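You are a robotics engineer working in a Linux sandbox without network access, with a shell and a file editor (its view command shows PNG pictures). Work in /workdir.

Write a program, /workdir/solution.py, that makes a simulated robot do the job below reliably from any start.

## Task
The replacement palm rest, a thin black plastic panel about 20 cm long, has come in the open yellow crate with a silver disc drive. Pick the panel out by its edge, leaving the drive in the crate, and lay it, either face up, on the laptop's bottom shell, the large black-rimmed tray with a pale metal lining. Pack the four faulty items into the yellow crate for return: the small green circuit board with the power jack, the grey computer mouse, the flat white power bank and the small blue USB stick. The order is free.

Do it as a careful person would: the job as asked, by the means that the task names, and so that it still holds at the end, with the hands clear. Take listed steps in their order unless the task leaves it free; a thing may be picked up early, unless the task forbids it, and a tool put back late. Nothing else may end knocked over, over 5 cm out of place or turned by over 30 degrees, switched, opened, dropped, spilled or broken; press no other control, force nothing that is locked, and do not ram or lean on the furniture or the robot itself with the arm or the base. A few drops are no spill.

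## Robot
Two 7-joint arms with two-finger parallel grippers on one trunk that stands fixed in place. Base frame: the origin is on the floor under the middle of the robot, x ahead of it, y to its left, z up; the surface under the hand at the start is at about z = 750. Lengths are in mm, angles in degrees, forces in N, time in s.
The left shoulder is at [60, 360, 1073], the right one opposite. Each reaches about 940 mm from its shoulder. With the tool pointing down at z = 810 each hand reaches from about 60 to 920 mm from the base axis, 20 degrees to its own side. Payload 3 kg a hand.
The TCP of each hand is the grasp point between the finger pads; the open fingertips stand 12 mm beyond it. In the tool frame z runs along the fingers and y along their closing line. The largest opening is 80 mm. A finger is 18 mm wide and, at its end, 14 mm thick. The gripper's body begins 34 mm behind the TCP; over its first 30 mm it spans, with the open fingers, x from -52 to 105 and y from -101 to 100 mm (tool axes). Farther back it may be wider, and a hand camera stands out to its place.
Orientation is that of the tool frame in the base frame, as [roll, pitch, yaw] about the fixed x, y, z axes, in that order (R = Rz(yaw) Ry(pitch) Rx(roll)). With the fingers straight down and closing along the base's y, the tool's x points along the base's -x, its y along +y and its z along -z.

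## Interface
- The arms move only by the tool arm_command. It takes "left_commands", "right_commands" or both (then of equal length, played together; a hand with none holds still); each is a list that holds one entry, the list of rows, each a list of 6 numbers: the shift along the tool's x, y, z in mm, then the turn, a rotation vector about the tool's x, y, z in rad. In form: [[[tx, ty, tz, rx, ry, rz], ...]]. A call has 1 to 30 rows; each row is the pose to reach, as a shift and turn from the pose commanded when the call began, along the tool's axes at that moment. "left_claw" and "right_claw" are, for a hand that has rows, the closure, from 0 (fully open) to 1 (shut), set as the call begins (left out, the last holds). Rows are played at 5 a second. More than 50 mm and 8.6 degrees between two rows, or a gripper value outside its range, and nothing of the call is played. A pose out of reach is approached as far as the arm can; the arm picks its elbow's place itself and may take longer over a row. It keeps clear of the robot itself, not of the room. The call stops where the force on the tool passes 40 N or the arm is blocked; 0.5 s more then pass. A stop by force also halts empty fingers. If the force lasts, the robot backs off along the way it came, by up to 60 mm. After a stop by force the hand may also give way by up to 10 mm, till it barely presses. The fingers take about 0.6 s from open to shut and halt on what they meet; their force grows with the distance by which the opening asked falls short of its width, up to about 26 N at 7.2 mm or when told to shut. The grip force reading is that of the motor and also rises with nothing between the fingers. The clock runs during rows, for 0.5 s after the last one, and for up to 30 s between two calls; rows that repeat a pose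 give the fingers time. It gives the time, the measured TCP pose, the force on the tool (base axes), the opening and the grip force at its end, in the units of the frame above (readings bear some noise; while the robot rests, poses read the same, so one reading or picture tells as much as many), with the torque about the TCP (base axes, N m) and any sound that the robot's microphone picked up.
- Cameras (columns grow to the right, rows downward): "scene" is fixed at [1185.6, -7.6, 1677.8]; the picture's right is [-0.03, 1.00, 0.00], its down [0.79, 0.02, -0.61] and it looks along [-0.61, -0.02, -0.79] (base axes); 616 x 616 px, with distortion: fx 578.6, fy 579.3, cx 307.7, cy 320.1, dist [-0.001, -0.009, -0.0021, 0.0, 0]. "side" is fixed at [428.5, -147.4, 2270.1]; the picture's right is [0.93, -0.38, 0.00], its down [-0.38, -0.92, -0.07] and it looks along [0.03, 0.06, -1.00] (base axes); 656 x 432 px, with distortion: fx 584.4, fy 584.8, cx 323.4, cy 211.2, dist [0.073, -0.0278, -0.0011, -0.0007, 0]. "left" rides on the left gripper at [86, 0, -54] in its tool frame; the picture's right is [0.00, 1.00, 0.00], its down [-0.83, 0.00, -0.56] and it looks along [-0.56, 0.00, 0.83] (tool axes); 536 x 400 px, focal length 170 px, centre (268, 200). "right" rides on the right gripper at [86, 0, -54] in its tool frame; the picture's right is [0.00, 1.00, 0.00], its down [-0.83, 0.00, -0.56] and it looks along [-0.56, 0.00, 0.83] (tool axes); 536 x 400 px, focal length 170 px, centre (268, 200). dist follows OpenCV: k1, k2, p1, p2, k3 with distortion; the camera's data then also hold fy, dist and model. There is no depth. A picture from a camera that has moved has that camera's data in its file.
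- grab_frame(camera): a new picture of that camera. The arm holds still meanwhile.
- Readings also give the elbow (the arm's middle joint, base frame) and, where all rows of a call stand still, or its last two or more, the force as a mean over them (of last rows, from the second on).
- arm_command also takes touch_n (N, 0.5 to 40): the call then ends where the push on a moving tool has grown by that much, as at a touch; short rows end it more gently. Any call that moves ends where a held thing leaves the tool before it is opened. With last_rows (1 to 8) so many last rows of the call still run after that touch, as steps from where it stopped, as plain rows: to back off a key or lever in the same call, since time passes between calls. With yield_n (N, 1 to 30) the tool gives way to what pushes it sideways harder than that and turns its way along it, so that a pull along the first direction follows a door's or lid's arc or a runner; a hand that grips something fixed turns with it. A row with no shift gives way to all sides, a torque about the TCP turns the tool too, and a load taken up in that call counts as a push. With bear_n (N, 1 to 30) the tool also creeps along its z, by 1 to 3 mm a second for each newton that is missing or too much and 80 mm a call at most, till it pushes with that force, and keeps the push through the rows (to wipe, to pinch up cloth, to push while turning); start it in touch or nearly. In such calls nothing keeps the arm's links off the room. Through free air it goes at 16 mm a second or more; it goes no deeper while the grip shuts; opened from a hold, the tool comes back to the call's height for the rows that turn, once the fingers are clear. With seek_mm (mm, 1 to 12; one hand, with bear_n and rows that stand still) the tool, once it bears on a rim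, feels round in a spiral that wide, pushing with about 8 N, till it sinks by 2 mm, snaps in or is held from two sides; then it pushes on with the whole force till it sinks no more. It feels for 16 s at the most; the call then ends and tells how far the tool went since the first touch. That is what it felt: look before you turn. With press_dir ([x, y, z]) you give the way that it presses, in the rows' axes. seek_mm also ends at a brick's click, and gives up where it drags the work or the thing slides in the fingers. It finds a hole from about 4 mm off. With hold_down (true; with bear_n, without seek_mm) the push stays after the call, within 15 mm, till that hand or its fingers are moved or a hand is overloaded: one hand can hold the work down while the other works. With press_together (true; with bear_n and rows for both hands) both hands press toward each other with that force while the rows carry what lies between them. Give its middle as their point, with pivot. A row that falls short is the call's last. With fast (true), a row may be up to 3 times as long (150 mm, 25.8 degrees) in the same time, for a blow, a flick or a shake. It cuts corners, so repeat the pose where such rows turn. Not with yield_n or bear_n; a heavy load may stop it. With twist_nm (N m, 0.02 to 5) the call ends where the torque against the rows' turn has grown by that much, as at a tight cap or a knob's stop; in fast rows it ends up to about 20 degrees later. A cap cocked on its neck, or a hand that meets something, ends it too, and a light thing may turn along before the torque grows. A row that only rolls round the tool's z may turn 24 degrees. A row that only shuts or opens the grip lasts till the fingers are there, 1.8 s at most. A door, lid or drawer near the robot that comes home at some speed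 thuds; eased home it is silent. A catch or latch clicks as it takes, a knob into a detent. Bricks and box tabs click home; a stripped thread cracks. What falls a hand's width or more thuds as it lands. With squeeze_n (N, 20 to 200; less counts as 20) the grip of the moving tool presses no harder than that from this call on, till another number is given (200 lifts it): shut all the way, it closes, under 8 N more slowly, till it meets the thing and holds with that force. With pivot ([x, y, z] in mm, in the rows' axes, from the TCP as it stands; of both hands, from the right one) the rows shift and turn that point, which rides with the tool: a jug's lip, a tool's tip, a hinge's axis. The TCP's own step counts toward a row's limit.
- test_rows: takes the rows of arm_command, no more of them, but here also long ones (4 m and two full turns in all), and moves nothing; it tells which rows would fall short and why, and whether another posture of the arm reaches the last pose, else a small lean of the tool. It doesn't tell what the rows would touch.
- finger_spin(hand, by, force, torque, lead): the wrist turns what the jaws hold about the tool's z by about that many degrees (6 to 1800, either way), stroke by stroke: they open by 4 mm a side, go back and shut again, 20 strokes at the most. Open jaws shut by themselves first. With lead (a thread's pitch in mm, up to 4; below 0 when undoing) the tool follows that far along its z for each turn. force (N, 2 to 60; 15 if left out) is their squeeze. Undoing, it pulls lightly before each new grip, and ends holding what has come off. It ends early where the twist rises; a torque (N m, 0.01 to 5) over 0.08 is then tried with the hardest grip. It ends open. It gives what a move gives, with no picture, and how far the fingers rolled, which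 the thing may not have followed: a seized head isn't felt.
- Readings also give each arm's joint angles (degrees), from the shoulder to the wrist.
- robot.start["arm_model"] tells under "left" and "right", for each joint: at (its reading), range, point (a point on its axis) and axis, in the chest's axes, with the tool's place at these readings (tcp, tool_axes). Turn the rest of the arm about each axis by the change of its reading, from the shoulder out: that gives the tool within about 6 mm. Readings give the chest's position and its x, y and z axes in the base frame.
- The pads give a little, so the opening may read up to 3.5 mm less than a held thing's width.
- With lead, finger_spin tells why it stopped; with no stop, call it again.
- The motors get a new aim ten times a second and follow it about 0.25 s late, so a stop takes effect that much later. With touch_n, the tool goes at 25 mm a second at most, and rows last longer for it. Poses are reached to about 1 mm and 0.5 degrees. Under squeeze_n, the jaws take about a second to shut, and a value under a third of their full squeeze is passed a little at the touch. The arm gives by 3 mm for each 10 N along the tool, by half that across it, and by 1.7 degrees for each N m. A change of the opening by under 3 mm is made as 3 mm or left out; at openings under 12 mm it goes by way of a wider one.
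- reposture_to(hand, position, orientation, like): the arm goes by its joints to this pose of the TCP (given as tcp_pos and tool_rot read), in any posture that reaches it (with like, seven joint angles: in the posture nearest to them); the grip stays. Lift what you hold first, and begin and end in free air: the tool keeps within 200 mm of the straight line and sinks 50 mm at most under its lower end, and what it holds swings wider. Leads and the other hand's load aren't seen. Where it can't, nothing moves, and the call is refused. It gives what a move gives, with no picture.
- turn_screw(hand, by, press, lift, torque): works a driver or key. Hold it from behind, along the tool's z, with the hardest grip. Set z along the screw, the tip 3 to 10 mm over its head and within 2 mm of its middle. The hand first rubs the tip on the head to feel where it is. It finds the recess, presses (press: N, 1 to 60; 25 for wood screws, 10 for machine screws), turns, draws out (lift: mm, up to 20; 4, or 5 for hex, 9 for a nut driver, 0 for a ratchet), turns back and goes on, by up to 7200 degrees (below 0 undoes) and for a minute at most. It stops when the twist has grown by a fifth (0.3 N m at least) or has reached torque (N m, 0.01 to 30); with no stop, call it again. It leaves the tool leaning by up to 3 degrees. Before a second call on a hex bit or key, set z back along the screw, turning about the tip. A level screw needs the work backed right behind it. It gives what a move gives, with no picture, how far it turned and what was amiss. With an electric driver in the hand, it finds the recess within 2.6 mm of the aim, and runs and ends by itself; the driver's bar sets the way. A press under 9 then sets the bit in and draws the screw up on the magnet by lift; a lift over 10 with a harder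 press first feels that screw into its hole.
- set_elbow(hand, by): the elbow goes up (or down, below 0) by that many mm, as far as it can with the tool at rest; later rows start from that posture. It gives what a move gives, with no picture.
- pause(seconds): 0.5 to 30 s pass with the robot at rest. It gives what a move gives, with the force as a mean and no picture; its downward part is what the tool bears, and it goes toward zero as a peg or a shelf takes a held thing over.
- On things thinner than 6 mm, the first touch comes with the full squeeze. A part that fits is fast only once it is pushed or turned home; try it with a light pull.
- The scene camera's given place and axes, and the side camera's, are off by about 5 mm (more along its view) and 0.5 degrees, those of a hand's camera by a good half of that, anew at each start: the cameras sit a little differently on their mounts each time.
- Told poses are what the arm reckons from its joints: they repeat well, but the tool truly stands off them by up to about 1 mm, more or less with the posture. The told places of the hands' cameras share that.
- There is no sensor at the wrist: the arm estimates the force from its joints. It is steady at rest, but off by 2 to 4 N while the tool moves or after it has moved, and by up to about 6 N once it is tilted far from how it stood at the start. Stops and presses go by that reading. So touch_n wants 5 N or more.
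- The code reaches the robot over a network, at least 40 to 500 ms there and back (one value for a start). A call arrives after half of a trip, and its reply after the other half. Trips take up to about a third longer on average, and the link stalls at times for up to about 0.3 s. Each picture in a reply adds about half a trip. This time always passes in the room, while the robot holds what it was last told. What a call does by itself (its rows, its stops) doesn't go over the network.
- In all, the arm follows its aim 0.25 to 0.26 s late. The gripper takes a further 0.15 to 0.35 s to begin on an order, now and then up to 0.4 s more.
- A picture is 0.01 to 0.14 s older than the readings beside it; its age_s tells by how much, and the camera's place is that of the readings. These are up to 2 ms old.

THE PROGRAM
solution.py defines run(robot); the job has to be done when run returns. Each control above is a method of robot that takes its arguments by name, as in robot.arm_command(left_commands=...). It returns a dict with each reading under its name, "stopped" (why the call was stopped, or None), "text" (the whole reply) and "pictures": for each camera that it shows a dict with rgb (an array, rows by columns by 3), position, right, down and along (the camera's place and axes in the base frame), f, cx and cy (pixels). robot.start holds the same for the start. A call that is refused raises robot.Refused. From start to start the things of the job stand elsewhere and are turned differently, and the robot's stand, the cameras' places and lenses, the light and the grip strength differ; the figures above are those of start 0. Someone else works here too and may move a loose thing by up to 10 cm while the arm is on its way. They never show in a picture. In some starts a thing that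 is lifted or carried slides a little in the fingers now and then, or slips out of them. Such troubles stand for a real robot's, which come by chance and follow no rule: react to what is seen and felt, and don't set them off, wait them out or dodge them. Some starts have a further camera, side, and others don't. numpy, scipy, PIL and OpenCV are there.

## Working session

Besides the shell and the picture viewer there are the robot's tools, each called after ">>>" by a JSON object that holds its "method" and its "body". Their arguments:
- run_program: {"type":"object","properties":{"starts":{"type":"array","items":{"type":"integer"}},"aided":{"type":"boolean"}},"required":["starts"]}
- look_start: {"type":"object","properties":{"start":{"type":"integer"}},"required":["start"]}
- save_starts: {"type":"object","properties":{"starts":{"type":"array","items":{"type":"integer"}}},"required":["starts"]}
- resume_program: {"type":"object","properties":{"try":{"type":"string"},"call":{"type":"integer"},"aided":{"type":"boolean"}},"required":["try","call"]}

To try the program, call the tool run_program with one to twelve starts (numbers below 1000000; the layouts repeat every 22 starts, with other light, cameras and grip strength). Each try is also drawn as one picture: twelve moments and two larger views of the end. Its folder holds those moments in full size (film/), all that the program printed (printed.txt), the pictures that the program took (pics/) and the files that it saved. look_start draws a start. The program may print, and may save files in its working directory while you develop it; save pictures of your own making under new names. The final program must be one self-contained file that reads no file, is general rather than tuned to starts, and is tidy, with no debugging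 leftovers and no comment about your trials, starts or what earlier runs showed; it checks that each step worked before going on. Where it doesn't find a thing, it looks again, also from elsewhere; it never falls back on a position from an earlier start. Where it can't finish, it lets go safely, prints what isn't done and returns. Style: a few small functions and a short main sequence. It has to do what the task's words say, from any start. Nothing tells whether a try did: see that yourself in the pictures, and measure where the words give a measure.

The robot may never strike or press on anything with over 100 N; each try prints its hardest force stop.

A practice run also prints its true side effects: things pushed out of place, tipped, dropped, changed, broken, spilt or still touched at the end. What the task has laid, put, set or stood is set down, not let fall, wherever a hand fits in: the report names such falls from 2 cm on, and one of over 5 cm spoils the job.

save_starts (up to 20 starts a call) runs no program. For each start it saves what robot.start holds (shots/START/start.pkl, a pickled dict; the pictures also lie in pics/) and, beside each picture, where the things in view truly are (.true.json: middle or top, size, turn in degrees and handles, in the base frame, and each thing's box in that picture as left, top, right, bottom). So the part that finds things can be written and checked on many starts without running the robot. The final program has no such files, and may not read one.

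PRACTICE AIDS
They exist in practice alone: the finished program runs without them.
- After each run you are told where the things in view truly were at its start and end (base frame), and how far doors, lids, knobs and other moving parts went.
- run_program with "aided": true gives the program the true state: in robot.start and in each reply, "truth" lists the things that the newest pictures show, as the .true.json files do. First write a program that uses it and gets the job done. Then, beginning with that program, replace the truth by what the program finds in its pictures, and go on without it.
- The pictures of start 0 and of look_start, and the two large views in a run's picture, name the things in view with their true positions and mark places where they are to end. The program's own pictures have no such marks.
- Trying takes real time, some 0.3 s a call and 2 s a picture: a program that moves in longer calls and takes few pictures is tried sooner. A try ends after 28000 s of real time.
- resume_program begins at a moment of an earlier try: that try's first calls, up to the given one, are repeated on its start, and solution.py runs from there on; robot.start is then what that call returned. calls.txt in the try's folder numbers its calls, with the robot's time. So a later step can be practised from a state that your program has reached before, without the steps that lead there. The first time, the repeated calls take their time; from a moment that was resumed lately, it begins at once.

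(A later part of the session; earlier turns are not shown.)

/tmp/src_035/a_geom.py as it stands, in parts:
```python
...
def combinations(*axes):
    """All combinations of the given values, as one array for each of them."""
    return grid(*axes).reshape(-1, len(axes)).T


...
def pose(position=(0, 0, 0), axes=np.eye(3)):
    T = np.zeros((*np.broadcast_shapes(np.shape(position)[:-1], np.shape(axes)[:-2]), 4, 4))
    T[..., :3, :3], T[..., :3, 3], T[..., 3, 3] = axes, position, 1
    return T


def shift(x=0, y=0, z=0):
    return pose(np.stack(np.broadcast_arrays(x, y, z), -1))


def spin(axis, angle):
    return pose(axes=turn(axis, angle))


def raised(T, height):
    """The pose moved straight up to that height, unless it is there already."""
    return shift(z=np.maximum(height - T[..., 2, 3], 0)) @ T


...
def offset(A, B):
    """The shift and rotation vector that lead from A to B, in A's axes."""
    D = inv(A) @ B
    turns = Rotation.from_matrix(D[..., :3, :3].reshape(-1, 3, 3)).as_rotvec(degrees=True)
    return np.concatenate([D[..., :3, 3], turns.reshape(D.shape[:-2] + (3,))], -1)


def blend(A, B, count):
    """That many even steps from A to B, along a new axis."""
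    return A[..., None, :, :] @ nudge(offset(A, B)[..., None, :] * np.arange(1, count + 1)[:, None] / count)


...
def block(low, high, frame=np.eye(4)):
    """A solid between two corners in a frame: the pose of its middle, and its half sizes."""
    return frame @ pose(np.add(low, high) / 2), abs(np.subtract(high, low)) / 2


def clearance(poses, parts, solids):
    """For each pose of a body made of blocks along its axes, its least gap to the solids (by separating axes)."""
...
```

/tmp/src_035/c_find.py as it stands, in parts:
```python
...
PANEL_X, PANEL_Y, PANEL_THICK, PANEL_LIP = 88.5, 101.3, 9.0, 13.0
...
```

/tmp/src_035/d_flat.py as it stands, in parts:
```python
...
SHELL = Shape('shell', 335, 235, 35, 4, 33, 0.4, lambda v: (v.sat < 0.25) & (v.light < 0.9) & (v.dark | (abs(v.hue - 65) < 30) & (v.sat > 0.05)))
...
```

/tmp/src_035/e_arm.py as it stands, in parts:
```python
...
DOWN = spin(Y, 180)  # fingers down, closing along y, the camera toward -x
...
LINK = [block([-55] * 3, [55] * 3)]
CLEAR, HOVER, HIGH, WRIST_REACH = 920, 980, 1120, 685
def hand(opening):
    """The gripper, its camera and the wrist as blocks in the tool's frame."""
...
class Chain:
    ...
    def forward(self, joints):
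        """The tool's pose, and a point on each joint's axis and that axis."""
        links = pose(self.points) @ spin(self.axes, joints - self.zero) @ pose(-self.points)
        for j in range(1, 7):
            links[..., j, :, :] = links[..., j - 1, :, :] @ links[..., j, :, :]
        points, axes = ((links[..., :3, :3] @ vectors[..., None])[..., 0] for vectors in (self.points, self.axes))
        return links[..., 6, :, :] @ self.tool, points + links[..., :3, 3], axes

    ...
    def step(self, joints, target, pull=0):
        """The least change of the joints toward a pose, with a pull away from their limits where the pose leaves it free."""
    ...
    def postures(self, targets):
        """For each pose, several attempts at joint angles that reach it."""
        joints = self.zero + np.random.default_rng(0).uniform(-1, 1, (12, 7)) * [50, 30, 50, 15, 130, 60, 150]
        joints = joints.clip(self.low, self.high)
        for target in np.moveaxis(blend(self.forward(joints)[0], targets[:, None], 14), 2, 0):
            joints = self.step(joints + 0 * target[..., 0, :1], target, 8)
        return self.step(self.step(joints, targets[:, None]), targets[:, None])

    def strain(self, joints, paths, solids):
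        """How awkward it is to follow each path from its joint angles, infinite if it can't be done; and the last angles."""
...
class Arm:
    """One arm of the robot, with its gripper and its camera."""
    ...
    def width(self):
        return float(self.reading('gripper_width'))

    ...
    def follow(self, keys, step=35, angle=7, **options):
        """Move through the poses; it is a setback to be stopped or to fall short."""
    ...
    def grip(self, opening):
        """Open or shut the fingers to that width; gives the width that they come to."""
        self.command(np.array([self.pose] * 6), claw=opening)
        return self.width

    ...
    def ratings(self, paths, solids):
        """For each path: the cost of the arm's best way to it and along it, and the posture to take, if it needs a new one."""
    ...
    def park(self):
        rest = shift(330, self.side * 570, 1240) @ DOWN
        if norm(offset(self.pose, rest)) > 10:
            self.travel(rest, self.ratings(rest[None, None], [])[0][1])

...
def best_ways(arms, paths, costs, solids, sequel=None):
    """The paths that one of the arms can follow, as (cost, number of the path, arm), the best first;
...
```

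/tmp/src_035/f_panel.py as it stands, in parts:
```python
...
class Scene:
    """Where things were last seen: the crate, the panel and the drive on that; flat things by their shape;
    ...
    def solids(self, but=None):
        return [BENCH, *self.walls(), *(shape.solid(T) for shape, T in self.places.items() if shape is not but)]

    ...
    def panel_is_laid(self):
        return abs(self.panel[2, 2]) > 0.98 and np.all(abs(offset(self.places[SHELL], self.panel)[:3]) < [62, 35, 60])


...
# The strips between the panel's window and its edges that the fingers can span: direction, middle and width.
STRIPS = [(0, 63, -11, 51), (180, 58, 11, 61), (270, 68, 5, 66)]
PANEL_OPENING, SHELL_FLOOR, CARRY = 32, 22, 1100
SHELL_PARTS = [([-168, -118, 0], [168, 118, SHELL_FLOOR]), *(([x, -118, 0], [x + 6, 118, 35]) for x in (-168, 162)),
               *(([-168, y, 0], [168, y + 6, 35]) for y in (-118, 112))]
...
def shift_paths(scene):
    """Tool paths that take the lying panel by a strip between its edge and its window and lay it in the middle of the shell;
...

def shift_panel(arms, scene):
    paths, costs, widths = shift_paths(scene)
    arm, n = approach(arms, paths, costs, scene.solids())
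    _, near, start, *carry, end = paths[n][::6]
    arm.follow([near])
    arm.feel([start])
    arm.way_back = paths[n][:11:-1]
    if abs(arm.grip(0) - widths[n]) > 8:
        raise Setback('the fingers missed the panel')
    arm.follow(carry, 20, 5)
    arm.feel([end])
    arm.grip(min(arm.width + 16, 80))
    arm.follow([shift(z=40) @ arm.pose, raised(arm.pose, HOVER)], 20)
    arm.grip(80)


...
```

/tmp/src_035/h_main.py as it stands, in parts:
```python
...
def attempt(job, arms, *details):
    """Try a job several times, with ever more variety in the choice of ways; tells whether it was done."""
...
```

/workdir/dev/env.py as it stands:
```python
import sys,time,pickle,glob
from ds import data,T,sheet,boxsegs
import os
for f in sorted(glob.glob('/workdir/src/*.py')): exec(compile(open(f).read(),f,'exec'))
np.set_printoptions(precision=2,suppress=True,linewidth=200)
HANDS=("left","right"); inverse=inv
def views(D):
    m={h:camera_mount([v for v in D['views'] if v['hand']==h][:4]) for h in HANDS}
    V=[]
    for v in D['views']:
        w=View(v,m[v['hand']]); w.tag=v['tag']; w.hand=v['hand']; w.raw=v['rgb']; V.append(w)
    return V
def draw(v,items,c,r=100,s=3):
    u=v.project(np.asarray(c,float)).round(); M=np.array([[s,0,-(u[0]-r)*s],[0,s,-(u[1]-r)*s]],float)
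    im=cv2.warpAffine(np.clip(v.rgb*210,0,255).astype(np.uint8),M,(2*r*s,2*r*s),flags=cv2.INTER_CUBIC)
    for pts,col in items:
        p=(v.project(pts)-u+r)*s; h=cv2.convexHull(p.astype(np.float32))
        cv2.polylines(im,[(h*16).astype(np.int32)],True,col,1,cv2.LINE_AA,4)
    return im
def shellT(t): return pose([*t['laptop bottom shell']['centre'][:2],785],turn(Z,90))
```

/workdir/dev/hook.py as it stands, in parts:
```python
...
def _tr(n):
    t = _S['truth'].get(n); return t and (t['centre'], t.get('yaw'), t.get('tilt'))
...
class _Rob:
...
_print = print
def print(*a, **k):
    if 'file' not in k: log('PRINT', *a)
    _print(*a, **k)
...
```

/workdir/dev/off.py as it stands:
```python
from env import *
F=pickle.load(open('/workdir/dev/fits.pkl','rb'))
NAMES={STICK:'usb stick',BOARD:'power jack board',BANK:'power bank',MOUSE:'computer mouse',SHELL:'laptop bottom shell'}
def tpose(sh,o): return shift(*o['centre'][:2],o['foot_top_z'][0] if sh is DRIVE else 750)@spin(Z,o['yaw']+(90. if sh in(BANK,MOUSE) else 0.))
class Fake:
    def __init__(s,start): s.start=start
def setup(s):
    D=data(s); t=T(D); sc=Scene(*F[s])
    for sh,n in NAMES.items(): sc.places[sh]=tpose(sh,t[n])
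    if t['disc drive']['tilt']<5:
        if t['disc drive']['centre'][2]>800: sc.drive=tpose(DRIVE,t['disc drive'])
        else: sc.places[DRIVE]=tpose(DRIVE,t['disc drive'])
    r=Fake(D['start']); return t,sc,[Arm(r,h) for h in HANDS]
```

```bash
cd /workdir/dev; cat > t43.py <<'E'
from off import *
t,sc,arms=setup(63); arm=arms[0]; ch=arm.chain
sc.panel=shift(908,103,790)@spin(Z,-133)@shift(z=-4.5)
paths,costs,widths=shift_paths(sc); costs=np.array(costs); P=np.array(paths)
opts=list(itertools.product(STRIPS, (90, 270), (-15, 0, 15, 30, 42), (0, 180)))
n=opts.index(((270,68,5,66),90,30,0)); p=P[n]
print(arm.ratings(p[None],sc.solids()))
print(p[::6,:3,3])
for q in ch.postures(p[:1])[0][:12]:
    if abs(ch.forward(q)[0]-p[0]).max()>1: continue
    tr=[]
    for T in p: q=ch.step(ch.step(q,T),T); tr.append(q)
    tr=np.array(tr); tools,pts,ax=ch.forward(tr)
    print(tr[0].round(),'err',abs(tools-p)[:,:3].max((1,2)).max().round(1),abs(tools-p)[:,:3].max((1,2)).argmax(),'margin',np.minimum(tr-ch.low-[0,0,0,15,0,42,0],ch.high-tr).min().round(), ch.strain(tr[:1],p[None],sc.solids())[0])
E
python t43.py
```

```text
[(np.float64(inf), None)]
[[850.77 141.33 980.  ]
 [850.77 141.33 835.89]
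 [850.77 141.33 800.89]
 [850.77 141.33 900.89]
 [870.   101.   914.89]
 [870.   101.   814.89]
 [870.   101.   784.89]]
[  0.  61.  44.  53. -69.  75. -91.] err 0.0 24 margin 19.0 [inf]
[  5.  57.  32.  53. -59.  71. -93.] err 0.0 24 margin 22.0 [inf]
[ 12.  55.  18.  54. -46.  67. -96.] err 0.0 24 margin 22.0 [inf]
[  1.  60.  40.  53. -66.  74. -92.] err 0.0 24 margin 20.0 [inf]
[ 19.  53.   2.  55. -33.  63. -99.] err 0.0 24 margin 18.0 [inf]
[  24.   53.   -6.   56.  -26.   62. -102.] err 0.0 24 margin 17.0 [inf]
[  22.   53.   -3.   56.  -29.   62. -101.] err 0.0 24 margin 17.0 [inf]
[ 19.  53.   4.  55. -34.  64. -99.] err 0.0 24 margin 19.0 [inf]
[ 13.  54.  14.  55. -43.  66. -96.] err 0.0 24 margin 21.0 [inf]
[ 18.  53.   6.  55. -36.  64. -98.] err 0.0 24 margin 19.0 [inf]
```

```bash
cd /workdir/dev; cat >> t43.py <<'E'
elbow, wrist, bulge = pts[::2, 3], pts[::2, 4], -70 * ch.side * ax[::2, 5]
forearm = 0.75 * wrist + 0.25 * elbow
links = pose(np.stack([wrist, wrist + bulge, forearm, forearm + bulge, 0.5 * (wrist + elbow), elbow], -2))
for i,s in enumerate(sc.solids()+ch.robot): 
    c=clearance(links,LINK,[s]); 
    if c.min()<40: print(i,s[0][:3,3],c.min(0))
print(links[-1,:,:3,3]); print(links[6,:,:3,3])
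E
python t43.py | tail -16
```

```text
[ 18.  53.   6.  55. -36.  64. -98.] err 0.0 24 margin 19.0 [inf]
1 [668.42 -37.88 812.5 ] [ 28.79 -21.25  50.    44.94  50.    50.  ]
2 [524.75 -14.81 812.5 ] [50.   50.   50.   19.22 50.   50.  ]
3 [614.54  85.47 812.5 ] [ 23.97 -21.8   43.64  19.22  50.    50.  ]
[[ 711.79  162.39  932.62]
 [ 669.49  112.25  908.2 ]
 [ 628.18  193.47  973.64]
 [ 585.88  143.32  949.22]
 [ 544.56  224.54 1014.66]
 [ 377.33  286.69 1096.69]]
[[ 714.68  124.43  979.24]
 [ 674.4    79.12  944.25]
 [ 627.73  156.79 1011.36]
 [ 587.44  111.49  976.37]
 [ 540.78  189.16 1043.48]
 [ 366.87  253.89 1107.71]]
```

```bash
cd /workdir/dev; cat > t44.py <<'E'
from off import *
if len(sys.argv)>1: exec(open(sys.argv[1]).read())
rng=np.random.default_rng(1); tot=0; bad=0; t0=time.time()
for s in range(44,66):
    t,sc,arms=setup(s); S=sc.places[SHELL]; o=''
    for k in range(6):
        while True:
            sc.panel=shift(S[0,3]+rng.uniform(-70,60),S[1,3]+rng.uniform(-110,110),791)@spin(Z,rng.uniform(0,360))@spin(X,180*rng.integers(2)+rng.uniform(-4,4))@shift(z=-4.5)
            if not sc.panel_is_laid(): break
        paths,costs,widths=shift_paths(sc)
        W=best_ways(arms,paths,np.array(costs),sc.solids()); tot+=1; bad+=not W
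        o+=' %5.0f'%W[0][0] if W else '  NONE'
    print(s%22,S[0,3],o,flush=True)
print(bad,tot,(time.time()-t0)/tot)
E
timeout 550 python t44.py
```

```text
0 831.0     13    17    25    16    29    18
1 731.0      4     2     6     8     0     3
2 731.0      2     4     3     3     3     6
3 831.0   NONE    29    12     7     4    13
4 731.0      3     0    15     8     2     1
5 731.0      1     4     6     1     3     4
6 781.0     18     6    16    11     7    19
7 681.0     -1     3     5     0    -0     4
8 731.0      3     6     2     2     5     5
9 831.0      9    18    11    17    25     7
10 831.0     26    30    27    18    37  NONE
11 681.0      1     0     1     2    -0     0
12 781.0      3    11    11     2     6     6
13 731.0      5     1    10     2    10     2
14 781.0      2     6     6    21     8    17
15 731.0     -0     2     4     3     5     4
16 781.0      5    14     7     5     6     7
17 731.0      2     2     5     5    -0     4
18 781.0     18    12    11     9    18    15
19 881.0   NONE  NONE  NONE  NONE  NONE  NONE
20 781.0      7    10     8     8     3     6
21 731.0      3     5     4     6     3     6
8 132 0.345908137885007
```

```bash
cd /workdir/dev; cat > n_shift.py <<'E'
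def shift_paths(scene):
    """Tool paths that take the lying panel by a strip between its edge and its window and lay it on the shell, near the middle;
    with their costs and the strip's width."""
    shell, face = scene.places[SHELL], np.sign(scene.panel[2, 2])
    strip, roll, pitch, yaw, aside, askew = combinations(range(3), [90, 270], [-15, 0, 12, 22, 32, 42], [0, 90, 180, 270], [0, -35, 35], [0, -10, 10])
    side, out, along, widths = STRIPS[strip.astype(int)].T
    grips = shift(out, along * face, 7 * abs(np.sin(np.radians(pitch))) - 3) @ spin(Z, roll) @ DOWN @ spin(Y, pitch) @ shift(z=-12)
    starts = scene.panel @ shift(z=PANEL_THICK / 2) @ spin(Z, side) @ spin(X, 90 - 90 * face) @ grips
    ends, near = shell @ shift(aside, 0, SHELL_FLOOR + 2) @ spin(Z, yaw + askew) @ grips, pose(35 * face * scene.panel[:3, 2]) @ starts
    keys = [raised(near, HOVER), near, starts, shift(z=100) @ starts, shift(z=130) @ ends, shift(z=30) @ ends, ends]
    paths = np.concatenate([keys[0][:, None], *(blend(A, B, 6) for A, B in zip(keys, keys[1:]))], 1)
    room = clearance(paths[:, :-6], hand(80), scene.solids(but=SHELL) + [block(low, high, shell) for low, high in SHELL_PARTS]).min(1)
    costs = 0.3 * widths + 0.15 * abs(pitch) + 0.2 * abs(aside) + 0.6 * abs(askew) + 8 * (yaw % 180 > 0) - 3 * room.clip(None, 6)
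    return paths, np.where(room > -5, costs, np.inf), widths
STRIPS=np.array(STRIPS)
E
sed -i 's/for s in range(44,66):/for s in (44,47,53,54,63,63,50):/' t44.py; timeout 550 python t44.py n_shift.py
```

```text
0 831.0     13    16    25    15    29    16
3 831.0     11    21    18    21     9    16
9 831.0     45    15    11    13    13    14
10 831.0     23    51    15    14    15    21
19 881.0     28  NONE    44  NONE    63    23
19 881.0     25    30    47    27    26    36
6 781.0     13     6    16    11     7    15
2 42 3.139631668726603
```

```bash
cd /workdir; python - <<'E'
import re
p='src/f_panel.py'; s=open(p).read()
new=open('dev/n_shift.py').read().replace('STRIPS=np.array(STRIPS)\n','')
a=s.index('def shift_paths'); b=s.index('def shift_panel')
s=s[:a]+new+'\n\n'+s[b:]
s=s.replace("STRIPS = [(0, 63, -11, 51), (180, 58, 11, 61), (270, 68, 5, 66)]","STRIPS = np.array([(0, 63, -11, 51), (180, 58, 11, 61), (270, 68, 5, 66)])")
open(p,'w').write(s)
E
diff /tmp/src_035/f_panel.py src/f_panel.py; ls dev/*.py | head -0; cat > dev/x_relay.py <<'E'

def run(robot):
    robot = _Rob(robot)
    robot.start = dict(robot.start, pictures={h: robot.grab_frame(camera=h)['pictures'][h] for h in ('left', 'right')})
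    arms, scene = [Arm(robot, 'left'), Arm(robot, 'right')], Scene()
    arms[0].other, arms[1].other = arms[::-1]
    attempt(survey, arms, scene); scene.panel_taken = True
    print(attempt(move_panel, arms, scene))
    for arm in arms: arm.park()
E
./mk src/*.py dev/hook.py dev/x_relay.py
```

```text
51c51
< STRIPS = [(0, 63, -11, 51), (180, 58, 11, 61), (270, 68, 5, 66)]
---
> STRIPS = np.array([(0, 63, -11, 51), (180, 58, 11, 61), (270, 68, 5, 66)])
179c179
<     """Tool paths that take the lying panel by a strip between its edge and its window and lay it in the middle of the shell;
---
>     """Tool paths that take the lying panel by a strip between its edge and its window and lay it on the shell, near the middle;
182,193c182,191
<     solids = scene.solids(but=SHELL) + [block(low, high, shell) for low, high in SHELL_PARTS]
<     paths, costs, widths = [], [], []
<     for (side, out, along, width), roll, pitch, yaw in itertools.product(STRIPS, (90, 270), (-15, 0, 15, 30, 42), (0, 180)):
<         grip = shift(out, along * face, 7 * abs(np.sin(np.radians(pitch))) - 3) @ spin(Z, roll) @ DOWN @ spin(Y, pitch) @ shift(z=-12)
<         start = scene.panel @ shift(z=PANEL_THICK / 2) @ spin(Z, side) @ spin(X, 90 - 90 * face) @ grip
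<         end, near = shell @ shift(z=SHELL_FLOOR + 2) @ spin(Z, yaw) @ grip, pose(35 * face * scene.panel[:3, 2]) @ start
<         keys = np.array([raised(near, HOVER), near, start, shift(z=100) @ start, shift(z=130) @ end, shift(z=30) @ end, end])
<         paths.append(np.concatenate([keys[:1], *blend(keys[:-1], keys[1:], 6)]))
<         room = clearance(paths[-1][:-6], hand(80), solids).min()
<         costs.append(0.3 * width + 0.15 * abs(pitch) - 3 * min(room, 6) if room > -5 else np.inf)
<         widths.append(width)
<     return paths, costs, widths
---
>     strip, roll, pitch, yaw, aside, askew = combinations(range(3), [90, 270], [-15, 0, 12, 22, 32, 42], [0, 90, 180, 270], [0, -35, 35], [0, -10, 10])
>     side, out, along, widths = STRIPS[strip.astype(int)].T
>     grips = shift(out, along * face, 7 * abs(np.sin(np.radians(pitch))) - 3) @ spin(Z, roll) @ DOWN @ spin(Y, pitch) @ shift(z=-12)
>     starts = scene.panel @ shift(z=PANEL_THICK / 2) @ spin(Z, side) @ spin(X, 90 - 90 * face) @ grips
>     ends, near = shell @ shift(aside, 0, SHELL_FLOOR + 2) @ spin(Z, yaw + askew) @ grips, pose(35 * face * scene.panel[:3, 2]) @ starts
>     keys = [raised(near, HOVER), near, starts, shift(z=100) @ starts, shift(z=130) @ ends, shift(z=30) @ ends, ends]
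>     paths = np.concatenate([keys[0][:, None], *(blend(A, B, 6) for A, B in zip(keys, keys[1:]))], 1)
>     room = clearance(paths[:, :-6], hand(80), scene.solids(but=SHELL) + [block(low, high, shell) for low, high in SHELL_PARTS]).min(1)
>     costs = 0.3 * widths + 0.15 * abs(pitch) + 0.2 * abs(aside) + 0.6 * abs(askew) + 8 * (yaw % 180 > 0) - 3 * room.clip(None, 6)
>     return paths, np.where(room > -5, costs, np.inf), widths
```

>>> {"method": "resume_program", "body": {"try": "040_start217", "call": 87, "aided": true}}

```text
start 217: the program ran to its end; ended at 422 s after 67 calls; force stops 0; side effects: none; picture: runs/041_start217/film.png
truly, at the start (base frame, mm): palm rest middle [499.0, -14.0, 834.0], turned 171.0 degrees; laptop bottom shell middle [881.0, 33.0, 775.0], turned 90.0 degrees; power bank middle [552.0, 419.0, 758.0], turned 74.0 degrees; parts bin middle [597.0, -26.0, 812.0], turned -9.0 degrees; power jack board middle [471.0, 266.0, 757.0], turned -43.0 degrees; computer mouse middle [580.0, -432.0, 769.0], turned 68.0 degrees; usb stick middle [608.0, 219.0, 754.0], turned -31.0 degrees; disc drive middle [477.0, -29.0, 811.0], turned 171.0 degrees; disc drive tray middle [475.0, -39.0, 806.0], slid to 0.0 (shut 0.0, open 95.0); tweezers leg middle [702.0, 303.0, 754.0], turned to -0.0 degrees (shut 0.0, open 6.0); tweezers middle [708.0, 306.0, 754.0], turned 90.0 degrees; steel parts dish middle [780.0, 350.0, 759.0], turned 86.0 degrees
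truly, at the end (base frame, mm): palm rest middle [908.0, 103.0, 790.0], turned -133.0 degrees; laptop bottom shell middle [880.0, 34.0, 775.0], turned 90.0 degrees; power bank middle [552.0, 419.0, 758.0], turned 74.0 degrees; parts bin middle [604.0, -27.0, 812.0], turned -9.0 degrees; power jack board middle [471.0, 266.0, 757.0], turned -43.0 degrees; computer mouse middle [580.0, -432.0, 769.0], turned 68.0 degrees; usb stick middle [608.0, 219.0, 754.0], turned -31.0 degrees
truly, parts that move: disc drive tray slides from 0 (shut) to 95 (open) mm: 0 at the start, 0 to 0 on the way, 0 at the end; tweezers leg turns from 0 (shut) to 6 (open) degrees: -0 at the start, -0 to -0 on the way, -0 at the end; fan rotor turns from 0 (shut) to 360 (open) degrees: 0 at the start, 0 to 0 on the way, 0 at the end; bit case lid turns from 0 (shut) to 180 (open) degrees: 180 at the start, 180 to 180 on the way, 180 at the end
Setback: no arm can get there
Setback: no arm can get there
Setback: no arm can get there
Setback: no arm can get there
Setback: no arm can get there
Setback: no arm can get there
Setback: no arm can get there
False
```

```bash
cd /workdir; dev/lg 041_start217 | grep -v ' arm [lr] \| rep [lr] ' | head -24
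```

```text
 252.8 287 #10 camera_mount [-0.4 1.5 2.4 0. 0. -0.3]
 269.9 308 #19 camera_mount [-0.3 1.2 0.5 0. 0. -0.1]
 269.9 309 #19 find_crate (([603.2, -26.5, 750. , 0. , 0. , -8.4]), (25.1), ([604, -27, 812], -9, 0))
 269.9 310 #19 find_shape ('shell', ([880., 37., 750., 90.]), 0.58, ([880, 34, 775], 90, 0), 'pic', 8)
 269.9 312 #19 find_shape ('USB stick', ([600., 224., 750., 149.]), 0.75, ([608, 219, 754], -31, 0), 'pic', 8)
 269.9 313 #19 find_shape ('circuit board', ([470., 268., 750., 137.]), 0.88, ([471, 266, 757], -43, 0), 'pic', 8)
 269.9 313 #19 find_shape ('power bank', ([549.4, 420.8, 750. , 163. ]), 0.86, ([552, 419, 758], 74, 0), 'pic', 8)
 269.9 314 #19 find_shape ('mouse', ([ 579.9, -432.4, 750. , 157. ]), 0.52, ([580, -432, 769], 68, 0), 'pic', 8)
 269.9 314 #19 find_shape ('drive', ([481.2, 290.9, 750. , 0.6]), 0.24, ([491, -31, 809], 171, 61), 'pic', 8)
 287.4 332 #23 find_flat_panel (([938., 107., 750., 141.]), 0.7, ([908, 103, 790], -133, 2), 'pic', 9)
 294.8 342 #27 find_fallen_panel (([908.5, 104.2, 793.8, -0.9, -4.2, 47.1]), (70.8), ([908, 103, 790], -133, 2), 'pic', 11)
 294.8 348 #27 best_ways (1296, 0, [])
 294.8 348 #27 best_ways (0, 0, [])
 294.8 348 #27 PRINT Setback: no arm can get there
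 304.1 360 #29 find_flat_panel (([938., 107., 750., 141.]), 0.68, ([908, 103, 790], -133, 2), 'pic', 12)
 312.5 371 #33 find_fallen_panel (([908.5, 104. , 793.5, -1.9, -4.2, 47.1]), (72.0), ([908, 103, 790], -133, 2), 'pic', 14)
 312.5 378 #33 best_ways (1296, 0, [])
 312.5 378 #33 best_ways (0, 0, [])
 312.5 378 #33 PRINT Setback: no arm can get there
 322.6 389 #35 find_flat_panel (([917., 104., 779., 135.]), 0.67, ([908, 103, 790], -133, 2), 'pic', 15)
 332.7 404 #41 find_fallen_panel (([908.8, 103.8, 792.9, -1.3, 0.4, 46.7]), (67.8), ([908, 103, 790], -133, 2), 'pic', 18)
 332.7 410 #41 best_ways (1296, 0, [])
 332.7 410 #41 best_ways (0, 0, [])
 332.7 410 #41 PRINT Setback: no arm can get there
```

```bash
cd /workdir; python - <<'E'
p='src/f_panel.py'; s=open(p).read()
s=s.replace("strip, roll, pitch, yaw, aside, askew = combinations(range(3), [90, 270], [-15, 0, 12, 22, 32, 42], [0, 90, 180, 270], [0, -35, 35], [0, -10, 10])",
"strip, roll, pitch, yaw, aside = combinations(range(3), [90, 270], [-15, 0, 12, 22, 32, 42], range(0, 360, 15), [0, -35, 35])")
s=s.replace("spin(Z, yaw + askew) @ grips","spin(Z, yaw) @ grips")
s=s.replace("0.6 * abs(askew) + 8 * (yaw % 180 > 0)","0.6 * abs((yaw + 45) % 90 - 45) + 8 * (yaw % 180 > 0)")
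open(p,'w').write(s)
E
cd dev; sed -i 's/for s in (44,47,53,54,63,63,50):/for s in (54,63,63,63):/' t44.py; timeout 500 python t44.py; cat > t45.py <<'E'
from off import *
t,sc,arms=setup(63); sc.crate=shift(603.2,-26.5,750)@spin(Z,-8.4); sc.places[SHELL]=shift(880,37,750)@spin(Z,90)
sc.panel=shift(908.5,104,793)@spin(Z,47)@spin(Y,-2)@shift(z=-6.5)
t0=time.time(); paths,costs,widths=shift_paths(sc); t1=time.time()
W=best_ways(arms,paths,costs,sc.solids()); print(t1-t0,time.time()-t1,len(W))
for c,n,a in W[:3]: print(c,a.name,paths[n][12][:3,3],paths[n][-1][:3,3],offset(paths[n][12],paths[n][-1]))
E
python t45.py
```

```text
10 831.0     13    16    17    15    29    15
19 881.0     22  NONE    60    77    38  NONE
19 881.0   NONE  NONE    26  NONE    55    68
19 881.0   NONE  NONE    53    27    23    34
7 24 8.808297097682953
2.3775625228881836 11.627985715866089 0
```

```bash
cd /workdir/dev; cat > t46.py <<'E'
from off import *
t,sc,arms=setup(63); sc.crate=shift(603.2,-26.5,750)@spin(Z,-8.4); sc.places[SHELL]=shift(880,37,750)@spin(Z,90)
sc.panel=shift(908.5,104,793)@spin(Z,47)@spin(Y,-2)@shift(z=-6.5)
paths,costs,widths=shift_paths(sc); P=paths[::72,:19]
for arm in arms:
  ch=arm.chain
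  for n,p in enumerate(P):
    best=None
    for q in ch.postures(p[:1])[0]:
        tr=[]
        for T in p: q=ch.step(ch.step(q,T),T); tr.append(q)
        tr=np.array(tr); tools,pts,ax=ch.forward(tr)
        if abs(tools-p)[:,:3].max()>1: continue
        m=np.minimum(tr-ch.low-[0,0,0,15,0,42,0],ch.high-tr).min()
        elbow, wrist, bulge = pts[::2, 3], pts[::2, 4], -70 * ch.side * ax[::2, 5]
        forearm = 0.75 * wrist + 0.25 * elbow
        links = pose(np.stack([wrist, wrist + bulge, forearm, forearm + bulge, 0.5 * (wrist + elbow), elbow], -2))
        r=clearance(links,LINK,sc.solids()).min()
        if best is None or min(m,r)>min(best): best=(m,r)
    if best: print(arm.name,n,p[12,:3,3],p[12,:3,2],np.round(best),costs[n*72:n*72+72].min())
E
python t46.py
```

```text
left 22 [872.15  58.22 799.86] [ 0.41 -0.34 -0.85] [10. 10.] 5.100000000000001
left 23 [870.94  59.36 799.57] [ 0.51 -0.44 -0.74] [ 0. -0.] 6.600000000000001
```

```bash
cd /workdir; dev/lg 035_start176 | grep -n -A12 take_panel | cut -c1-150; dev/lg 035_start186 | grep -n -A8 take_panel | cut -c1-150; dev/lg 035_start178 | grep -n -A8 take_panel | cut -c1-150
```

```text
58: 124.5 182 #44 take_panel (([-45. , 90.3]), ([ 0.2, -1. ]))
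59- 125.7 184 #45 arm l 1 [ 533.2 64.6 1099.7] [-170. 9. 141.] w 8.8 F [-2.6, -2.7, -2.3] q [ 27 -3 2 120 14 56 -18] 
60- 128.6 189 #46 arm l 10 [ 786.2 55.5 1101.7] [-120. 6. -172.] w 8.8 F [-4.8, -1.3, -4.1] q [ 12 33 3 80 67 57 -16] 
61- 130.8 193 #47 truth moved palm rest [830, -26, 1057] -> [829, -28, 871] 179.0 30
62- 130.8 193 #47 arm l 6 [785. 53.4 915.9] [-120. 5. -172.] w 8.8 F [-3.7, -2.8, -4.8] q [ 12 47 5 81 76 51 -33] 
63- 133.7 197 #48 truth moved palm rest [829, -28, 871] -> [830, -27, 826] 179.0 29
64- 133.7 197 #48 arm l 7 [785.7 55.7 868.9] [-119. 5. -172.] w 8.8 F [-5, -1, -0.7] q [ 10 53 6 79 78 51 -37] 
65- 136.5 202 #49 truth moved palm rest [830, -27, 826] -> [830, -20, 810] 179.0 18
66- 136.5 202 #49 arm l 6 [786. 54.4 868. ] [-120. 5. -173.] w 80.0 F [-4.1, -3.2, -4.4] q [ 11 53 6 78 77 51 -36] 
67- 140.7 208 #50 truth moved palm rest [830, -20, 810] -> [829, -28, 786] 180.0 2
68- 140.7 208 #50 arm l 17 [785.8 52.6 828.7] [-148. -0. 179.] w 80.0 F [-3.5, -2.7, -0.5] q [ 24 59 -9 66 49 55 -11] 
69- 145.1 212 #51 arm l 17 [786.5 78.4 886.6] [-168. 0. 179.] w 80.0 F [-3.5, -2.3, -2.8] q [ 33 55 -23 65 35 62 2] 
70- 146.7 214 #52 arm l 3 [781.8 80.5 989.6] [-168. -0. 179.] w 80.0 F [-4, -2.3, -1.7] q [ 33 48 -24 63 31 71 6] 
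50: 125.9 200 #47 take_panel (([ 77.5, -15. ]), ([-1., 0.]))
51- 127.2 203 #48 arm r 1 [ 496. -50.6 1100. ] [175. 0. -74.] w 8.9 F [0.8, -1.7, -2.3] q [ 9 -1 26 114 2 71 -72] 
52- 131.6 210 #49 arm r 17 [ 813.2 -56.4 1101. ] [130. 0. 178.] w 8.9 F [-1.4, 1.9, -5.9] q [ 4 46 17 58 39 66 3] 
53- 134.3 214 #50 truth moved palm rest [831, 5, 1053] -> [831, 6, 879] 88.0 40
54- 134.3 214 #50 arm r 5 [813.6 -54.6 927.5] [130. 0. 178.] w 8.9 F [-1, 2.5, -4.2] q [ 3 56 18 65 42 54 -10] 
55- 137.5 219 #51 truth moved palm rest [831, 6, 879] -> [831, 6, 831] 88.0 40
56- 137.5 219 #51 arm r 7 [813.7 -55.5 878.4] [130. 0. 178.] w 8.9 F [-1.3, 1.4, -2.6] q [ 3 61 19 63 42 53 -12] 
57- 140.2 224 #52 truth moved palm rest [831, 6, 831] -> [831, -3, 816] 89.0 28
58- 140.2 224 #52 arm r 6 [813.8 -55.5 878.2] [130. -0. 178.] w 79.9 F [-1.3, 3, -3] q [ 3 61 18 63 42 53 -12] 
52: 121.2 188 #43 take_panel (([30. , 90.3]), ([-0.5, -0.9]))
53- 122.3 190 #44 arm l 1 [ 387. -38.3 1099.8] [-168. -30. -157.] w 8.9 F [3, -2.1, -1.4] q [ 8 -6 31 123 37 71 50] 
54- 127.0 198 #45 arm l 19 [ 666.3 -42.1 1099.2] [117. -15. 115.] w 8.9 F [0.9, -1.6, -1.2] q [ 26 29 25 90 -80 76 6] 
55- 129.0 201 #46 truth moved palm rest [743, -14, 1053] -> [744, -14, 871] 89.0 150
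56- 129.0 201 #46 arm l 6 [666.3 -41.6 917.3] [116. -14. 116.] w 8.9 F [0.5, -1.3, -1.8] q [ 30 43 19 91 -88 73 22] 
57- 131.8 205 #47 truth moved palm rest [744, -14, 871] -> [744, -14, 823] 89.0 151
58- 131.8 205 #47 arm l 7 [666.2 -41.3 868. ] [116. -14. 116.] w 8.9 F [1.9, -1.4, 2] q [ 30 49 19 89 -92 73 26] 
59- 134.6 209 #48 truth moved palm rest [744, -14, 823] -> [739, -13, 807] 88.0 162
60- 134.6 209 #48 arm l 6 [666.3 -41.3 867.3] [117. -15. 116.] w 79.9 F [-0.2, -1.4, -1.2] q [ 30 49 20 89 -91 73 25] 
```

```bash
cd /workdir; cat > dev/x_relay.py <<'E'

def run(robot):
    robot = _Rob(robot)
    robot.start = dict(robot.start, pictures={h: robot.grab_frame(camera=h)['pictures'][h] for h in ('left', 'right')})
    arms, scene = [Arm(robot, 'left'), Arm(robot, 'right')], Scene()
    arms[0].other, arms[1].other = arms[::-1]
    arm = min(arms, key=lambda a: a.width); P = arm.pose
    arm.follow([shift(-35, 75 * arm.side, 0) @ pose(P[:3, 3]) @ spin(Z, 30) @ pose(-P[:3, 3]) @ P])
    arm.grip(80); arm.follow([arm.pose @ shift(z=-60), raised(arm.pose @ shift(z=-60), 1100)]); arm.park()
    robot.start = dict(robot.start, pictures={h: robot.grab_frame(camera=h)['pictures'][h] for h in ('left', 'right')})
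    attempt(survey, arms, scene); scene.panel_taken = True
    _print(_tr('palm rest'))
    print(attempt(move_panel, arms, scene))
    for arm in arms: arm.park()
E
./mk src/*.py dev/hook.py dev/x_relay.py
```

```text
(no output)
```

>>> {"method": "resume_program", "body": {"try": "035_start176", "call": 47, "aided": true}}

```text
start 176: the program ran to its end; ended at 260 s after 53 calls; force stops 0; side effects: none; picture: runs/042_start176/film.png
truly, at the start (base frame, mm): palm rest middle [460.0, -50.0, 881.0], turned 180.0 degrees; laptop bottom shell middle [831.0, -17.0, 775.0], turned 90.0 degrees; power bank middle [554.0, 332.0, 758.0], turned -73.0 degrees; parts bin middle [524.0, -16.0, 812.0], turned -130.0 degrees; power jack board middle [392.0, 188.0, 757.0], turned 86.0 degrees; computer mouse middle [456.0, -447.0, 769.0], turned -24.0 degrees; usb stick middle [561.0, 195.0, 754.0], turned 17.0 degrees; disc drive tray middle [452.0, -69.0, 889.0], slid to 0.0 (shut 0.0, open 95.0); disc drive middle [456.0, -58.0, 890.0], turned -173.0 degrees; tweezers leg middle [652.0, 253.0, 754.0], turned to -0.0 degrees (shut 0.0, open 6.0); tweezers middle [658.0, 256.0, 754.0], turned 90.0 degrees
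truly, at the end (base frame, mm): palm rest middle [828.0, -30.0, 786.0], turned 179.0 degrees; laptop bottom shell middle [832.0, -17.0, 775.0], turned 90.0 degrees; power bank middle [554.0, 332.0, 758.0], turned -73.0 degrees; parts bin middle [520.0, -20.0, 812.0], turned -130.0 degrees; power jack board middle [392.0, 188.0, 757.0], turned 86.0 degrees; computer mouse middle [456.0, -447.0, 769.0], turned -24.0 degrees; usb stick middle [561.0, 195.0, 754.0], turned 17.0 degrees
truly, parts that move: disc drive tray slides from 0 (shut) to 95 (open) mm: 0 at the start, 0 to 0 on the way, 0 at the end; tweezers leg turns from 0 (shut) to 6 (open) degrees: -0 at the start, -0 to -0 on the way, -0 at the end; bit case lid turns from 0 (shut) to 180 (open) degrees: 180 at the start, 180 to 180 on the way, 180 at the end; fan rotor turns from 0 (shut) to 360 (open) degrees: 0 at the start, 0 to 0 on the way, 0 at the end
([809.0, 100.0, 791.0], -153.0, 0)
True
```

>>> {"method": "resume_program", "body": {"try": "035_start186", "call": 50, "aided": true}}

```text
start 186: the program crashed; ended at 143 s after 5 calls; force stops 0; side effects: none; picture: runs/043_start186/film.png
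truly, at the start (base frame, mm): palm rest middle [468.0, -41.0, 839.0], turned -164.0 degrees; laptop bottom shell middle [831.0, -17.0, 775.0], turned 90.0 degrees; power bank middle [478.0, 343.0, 758.0], turned 97.0 degrees; parts bin middle [548.0, 52.0, 812.0], turned -178.0 degrees; power jack board middle [403.0, 183.0, 757.0], turned 170.0 degrees; computer mouse middle [469.0, -404.0, 769.0], turned -47.0 degrees; usb stick middle [503.0, 220.0, 754.0], turned 63.0 degrees; tweezers leg middle [652.0, 253.0, 754.0], turned to -0.0 degrees (shut 0.0, open 6.0); soldering iron cord middle [832.0, -277.0, 777.0]; tweezers middle [658.0, 256.0, 754.0], turned 90.0 degrees; laptop display middle [846.0, -31.0, 758.0], turned 90.0 degrees
truly, at the end (base frame, mm): palm rest middle [785.0, -99.0, 790.0], turned 120.0 degrees; laptop bottom shell middle [831.0, -17.0, 775.0], turned 90.0 degrees; power bank middle [478.0, 343.0, 758.0], turned 97.0 degrees; parts bin middle [554.0, 52.0, 812.0], turned -176.0 degrees; power jack board middle [403.0, 183.0, 757.0], turned 170.0 degrees; computer mouse middle [469.0, -404.0, 769.0], turned -47.0 degrees; usb stick middle [503.0, 220.0, 754.0], turned 63.0 degrees; soldering iron cord middle [832.0, -277.0, 777.0]; laptop display middle [846.0, -31.0, 758.0], turned 90.0 degrees; display hinge rail middle [891.0, -215.0, 754.0], turned 177.0 degrees; white aerial wire middle [958.0, -89.0, 762.0]; copper braid coil middle [943.0, -233.0, 752.0], turned 90.0 degrees; grey aerial wire middle [991.0, -96.0, 769.0]; card reader board middle [962.0, -273.0, 751.0], turned 90.0 degrees; soldering iron middle [961.0, -276.0, 764.0], turned -85.0 degrees; hinge leaf middle [1021.0, -237.0, 753.0], turned to -0.0 degrees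 (shut 0.0, open 175.0)
truly, parts that move: tweezers leg turns from 0 (shut) to 6 (open) degrees: -0 at the start, -0 to -0 on the way, -0 at the end; bit case lid turns from 0 (shut) to 180 (open) degrees: 180 at the start, 180 to 180 on the way, 180 at the end; disc drive tray slides from 0 (shut) to 95 (open) mm: 0 at the start, 0 to 0 on the way, 0 at the end; fan rotor turns from 0 (shut) to 360 (open) degrees: 0 at the start, 0 to 0 on the way, 0 at the end; hinge leaf turns from 0 (shut) to 175 (open) degrees: -0 at the start, -0 to -0 on the way, -0 at the end
Traceback (most recent call last):
  File "solution.py", line 1404, in run
    arm.grip(80); arm.follow([arm.pose @ shift(z=-60), raised(arm.pose @ shift(z=-60), 1100)]); arm.park()
                  ~~~~~~~~~~^^^^^^^^^^^^^^^^^^^^^^^^^^^^^^^^^^^^^^^^^^^^^^^^^^^^^^^^^^^^^^^^^^
  File "solution.py", line 606, in follow
    raise Setback(f'the {self.name} arm fell short')
<run_path>.Setback: the right arm fell short
```

>>> {"method": "resume_program", "body": {"try": "035_start178", "call": 46, "aided": true}}

```text
start 178: the program ran to its end; ended at 259 s after 56 calls; force stops 0; side effects: none; picture: runs/044_start178/film.png
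truly, at the start (base frame, mm): palm rest middle [360.0, -50.0, 881.0], turned -180.0 degrees; laptop bottom shell middle [731.0, -17.0, 775.0], turned 90.0 degrees; power bank middle [434.0, 476.0, 757.0], turned 99.0 degrees; parts bin middle [394.0, -112.0, 812.0], turned 118.0 degrees; power jack board middle [326.0, 148.0, 757.0], turned -44.0 degrees; computer mouse middle [465.0, -319.0, 769.0], turned 131.0 degrees; usb stick middle [514.0, 115.0, 754.0], turned -148.0 degrees; steel parts dish middle [630.0, 300.0, 759.0], turned 86.0 degrees; soldering iron cord middle [732.0, -277.0, 777.0]; tweezers middle [558.0, 256.0, 754.0], turned 90.0 degrees; tweezers leg middle [552.0, 253.0, 754.0], turned to -0.0 degrees (shut 0.0, open 6.0); modem card middle [778.0, 265.0, 754.0], turned 78.0 degrees; laptop speaker middle [783.0, 224.0, 756.0], turned 105.0 degrees; disc drive middle [356.0, -58.0, 890.0], turned -173.0 degrees; disc drive tray middle [352.0, -69.0, 889.0], slid to 0.0 (shut 0.0, open 95.0); bit case lid middle [814.0, 247.0, 753.0], turned to 180.0 degrees (shut 0.0, open 180.0)
truly, at the end (base frame, mm): palm rest middle [732.0, -13.0, 784.0], turned 89.0 degrees; laptop bottom shell middle [731.0, -17.0, 775.0], turned 90.0 degrees; power bank middle [434.0, 476.0, 757.0], turned 99.0 degrees; parts bin middle [396.0, -116.0, 812.0], turned 118.0 degrees; power jack board middle [326.0, 148.0, 757.0], turned -44.0 degrees; computer mouse middle [465.0, -319.0, 769.0], turned 131.0 degrees; usb stick middle [514.0, 115.0, 754.0], turned -148.0 degrees
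truly, parts that move: tweezers leg turns from 0 (shut) to 6 (open) degrees: -0 at the start, -0 to -0 on the way, -0 at the end; disc drive tray slides from 0 (shut) to 95 (open) mm: 0 at the start, 0 to 0 on the way, 0 at the end; bit case lid turns from 0 (shut) to 180 (open) degrees: 180 at the start, 180 to 180 on the way, 180 at the end; bench socket switch turns from -14 (shut) to 14 (open) degrees: -14 at the start, -14 to -14 on the way, -14 at the end; fan rotor turns from 0 (shut) to 360 (open) degrees: 0 at the start, 0 to 0 on the way, 0 at the end
([669.0, 79.0, 787.0], 116.0, 180)
True
```

```bash
cd /workdir; cat mk; ls src; ./mk src/*.py; python3 -m py_compile solution.py && echo ok; wc -l solution.py; diff /tmp/final_037.py solution.py; grep -n -i -E "hook|truth|open\(|pickle|imwrite|savez|np\.load" solution.py
```

```text
#!/bin/bash
cd /workdir; cat "$@" > solution.py
a_geom.py
b_view.py
c_find.py
d_flat.py
e_arm.py
f_panel.py
g_pack.py
h_main.py
ok
1327 solution.py
779c779
< STRIPS = [(0, 63, -11, 51), (180, 58, 11, 61), (270, 68, 5, 66)]
---
> STRIPS = np.array([(0, 63, -11, 51), (180, 58, 11, 61), (270, 68, 5, 66)])
907c907
<     """Tool paths that take the lying panel by a strip between its edge and its window and lay it in the middle of the shell;
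---
>     """Tool paths that take the lying panel by a strip between its edge and its window and lay it on the shell, near the middle;
910,921c910,919
<     solids = scene.solids(but=SHELL) + [block(low, high, shell) for low, high in SHELL_PARTS]
<     paths, costs, widths = [], [], []
<     for (side, out, along, width), roll, pitch, yaw in itertools.product(STRIPS, (90, 270), (-15, 0, 15, 30, 42), (0, 180)):
<         grip = shift(out, along * face, 7 * abs(np.sin(np.radians(pitch))) - 3) @ spin(Z, roll) @ DOWN @ spin(Y, pitch) @ shift(z=-12)
<         start = scene.panel @ shift(z=PANEL_THICK / 2) @ spin(Z, side) @ spin(X, 90 - 90 * face) @ grip
<         end, near = shell @ shift(z=SHELL_FLOOR + 2) @ spin(Z, yaw) @ grip, pose(35 * face * scene.panel[:3, 2]) @ start
<         keys = np.array([raised(near, HOVER), near, start, shift(z=100) @ start, shift(z=130) @ end, shift(z=30) @ end, end])
<         paths.append(np.concatenate([keys[:1], *blend(keys[:-1], keys[1:], 6)]))
<         room = clearance(paths[-1][:-6], hand(80), solids).min()
<         costs.append(0.3 * width + 0.15 * abs(pitch) - 3 * min(room, 6) if room > -5 else np.inf)
<         widths.append(width)
<     return paths, costs, widths
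---
>     strip, roll, pitch, yaw, aside = combinations(range(3), [90, 270], [-15, 0, 12, 22, 32, 42], range(0, 360, 15), [0, -35, 35])
>     side, out, along, widths = STRIPS[strip.astype(int)].T
>     grips = shift(out, along * face, 7 * abs(np.sin(np.radians(pitch))) - 3) @ spin(Z, roll) @ DOWN @ spin(Y, pitch) @ shift(z=-12)
>     starts = scene.panel @ shift(z=PANEL_THICK / 2) @ spin(Z, side) @ spin(X, 90 - 90 * face) @ grips
>     ends, near = shell @ shift(aside, 0, SHELL_FLOOR + 2) @ spin(Z, yaw) @ grips, pose(35 * face * scene.panel[:3, 2]) @ starts
>     keys = [raised(near, HOVER), near, starts, shift(z=100) @ starts, shift(z=130) @ ends, shift(z=30) @ ends, ends]
>     paths = np.concatenate([keys[0][:, None], *(blend(A, B, 6) for A, B in zip(keys, keys[1:]))], 1)
>     room = clearance(paths[:, :-6], hand(80), scene.solids(but=SHELL) + [block(low, high, shell) for low, high in SHELL_PARTS]).min(1)
>     costs = 0.3 * widths + 0.15 * abs(pitch) + 0.2 * abs(aside) + 0.6 * abs((yaw + 45) % 90 - 45) + 8 * (yaw % 180 > 0) - 3 * room.clip(None, 6)
>     return paths, np.where(room > -5, costs, np.inf), widths
```

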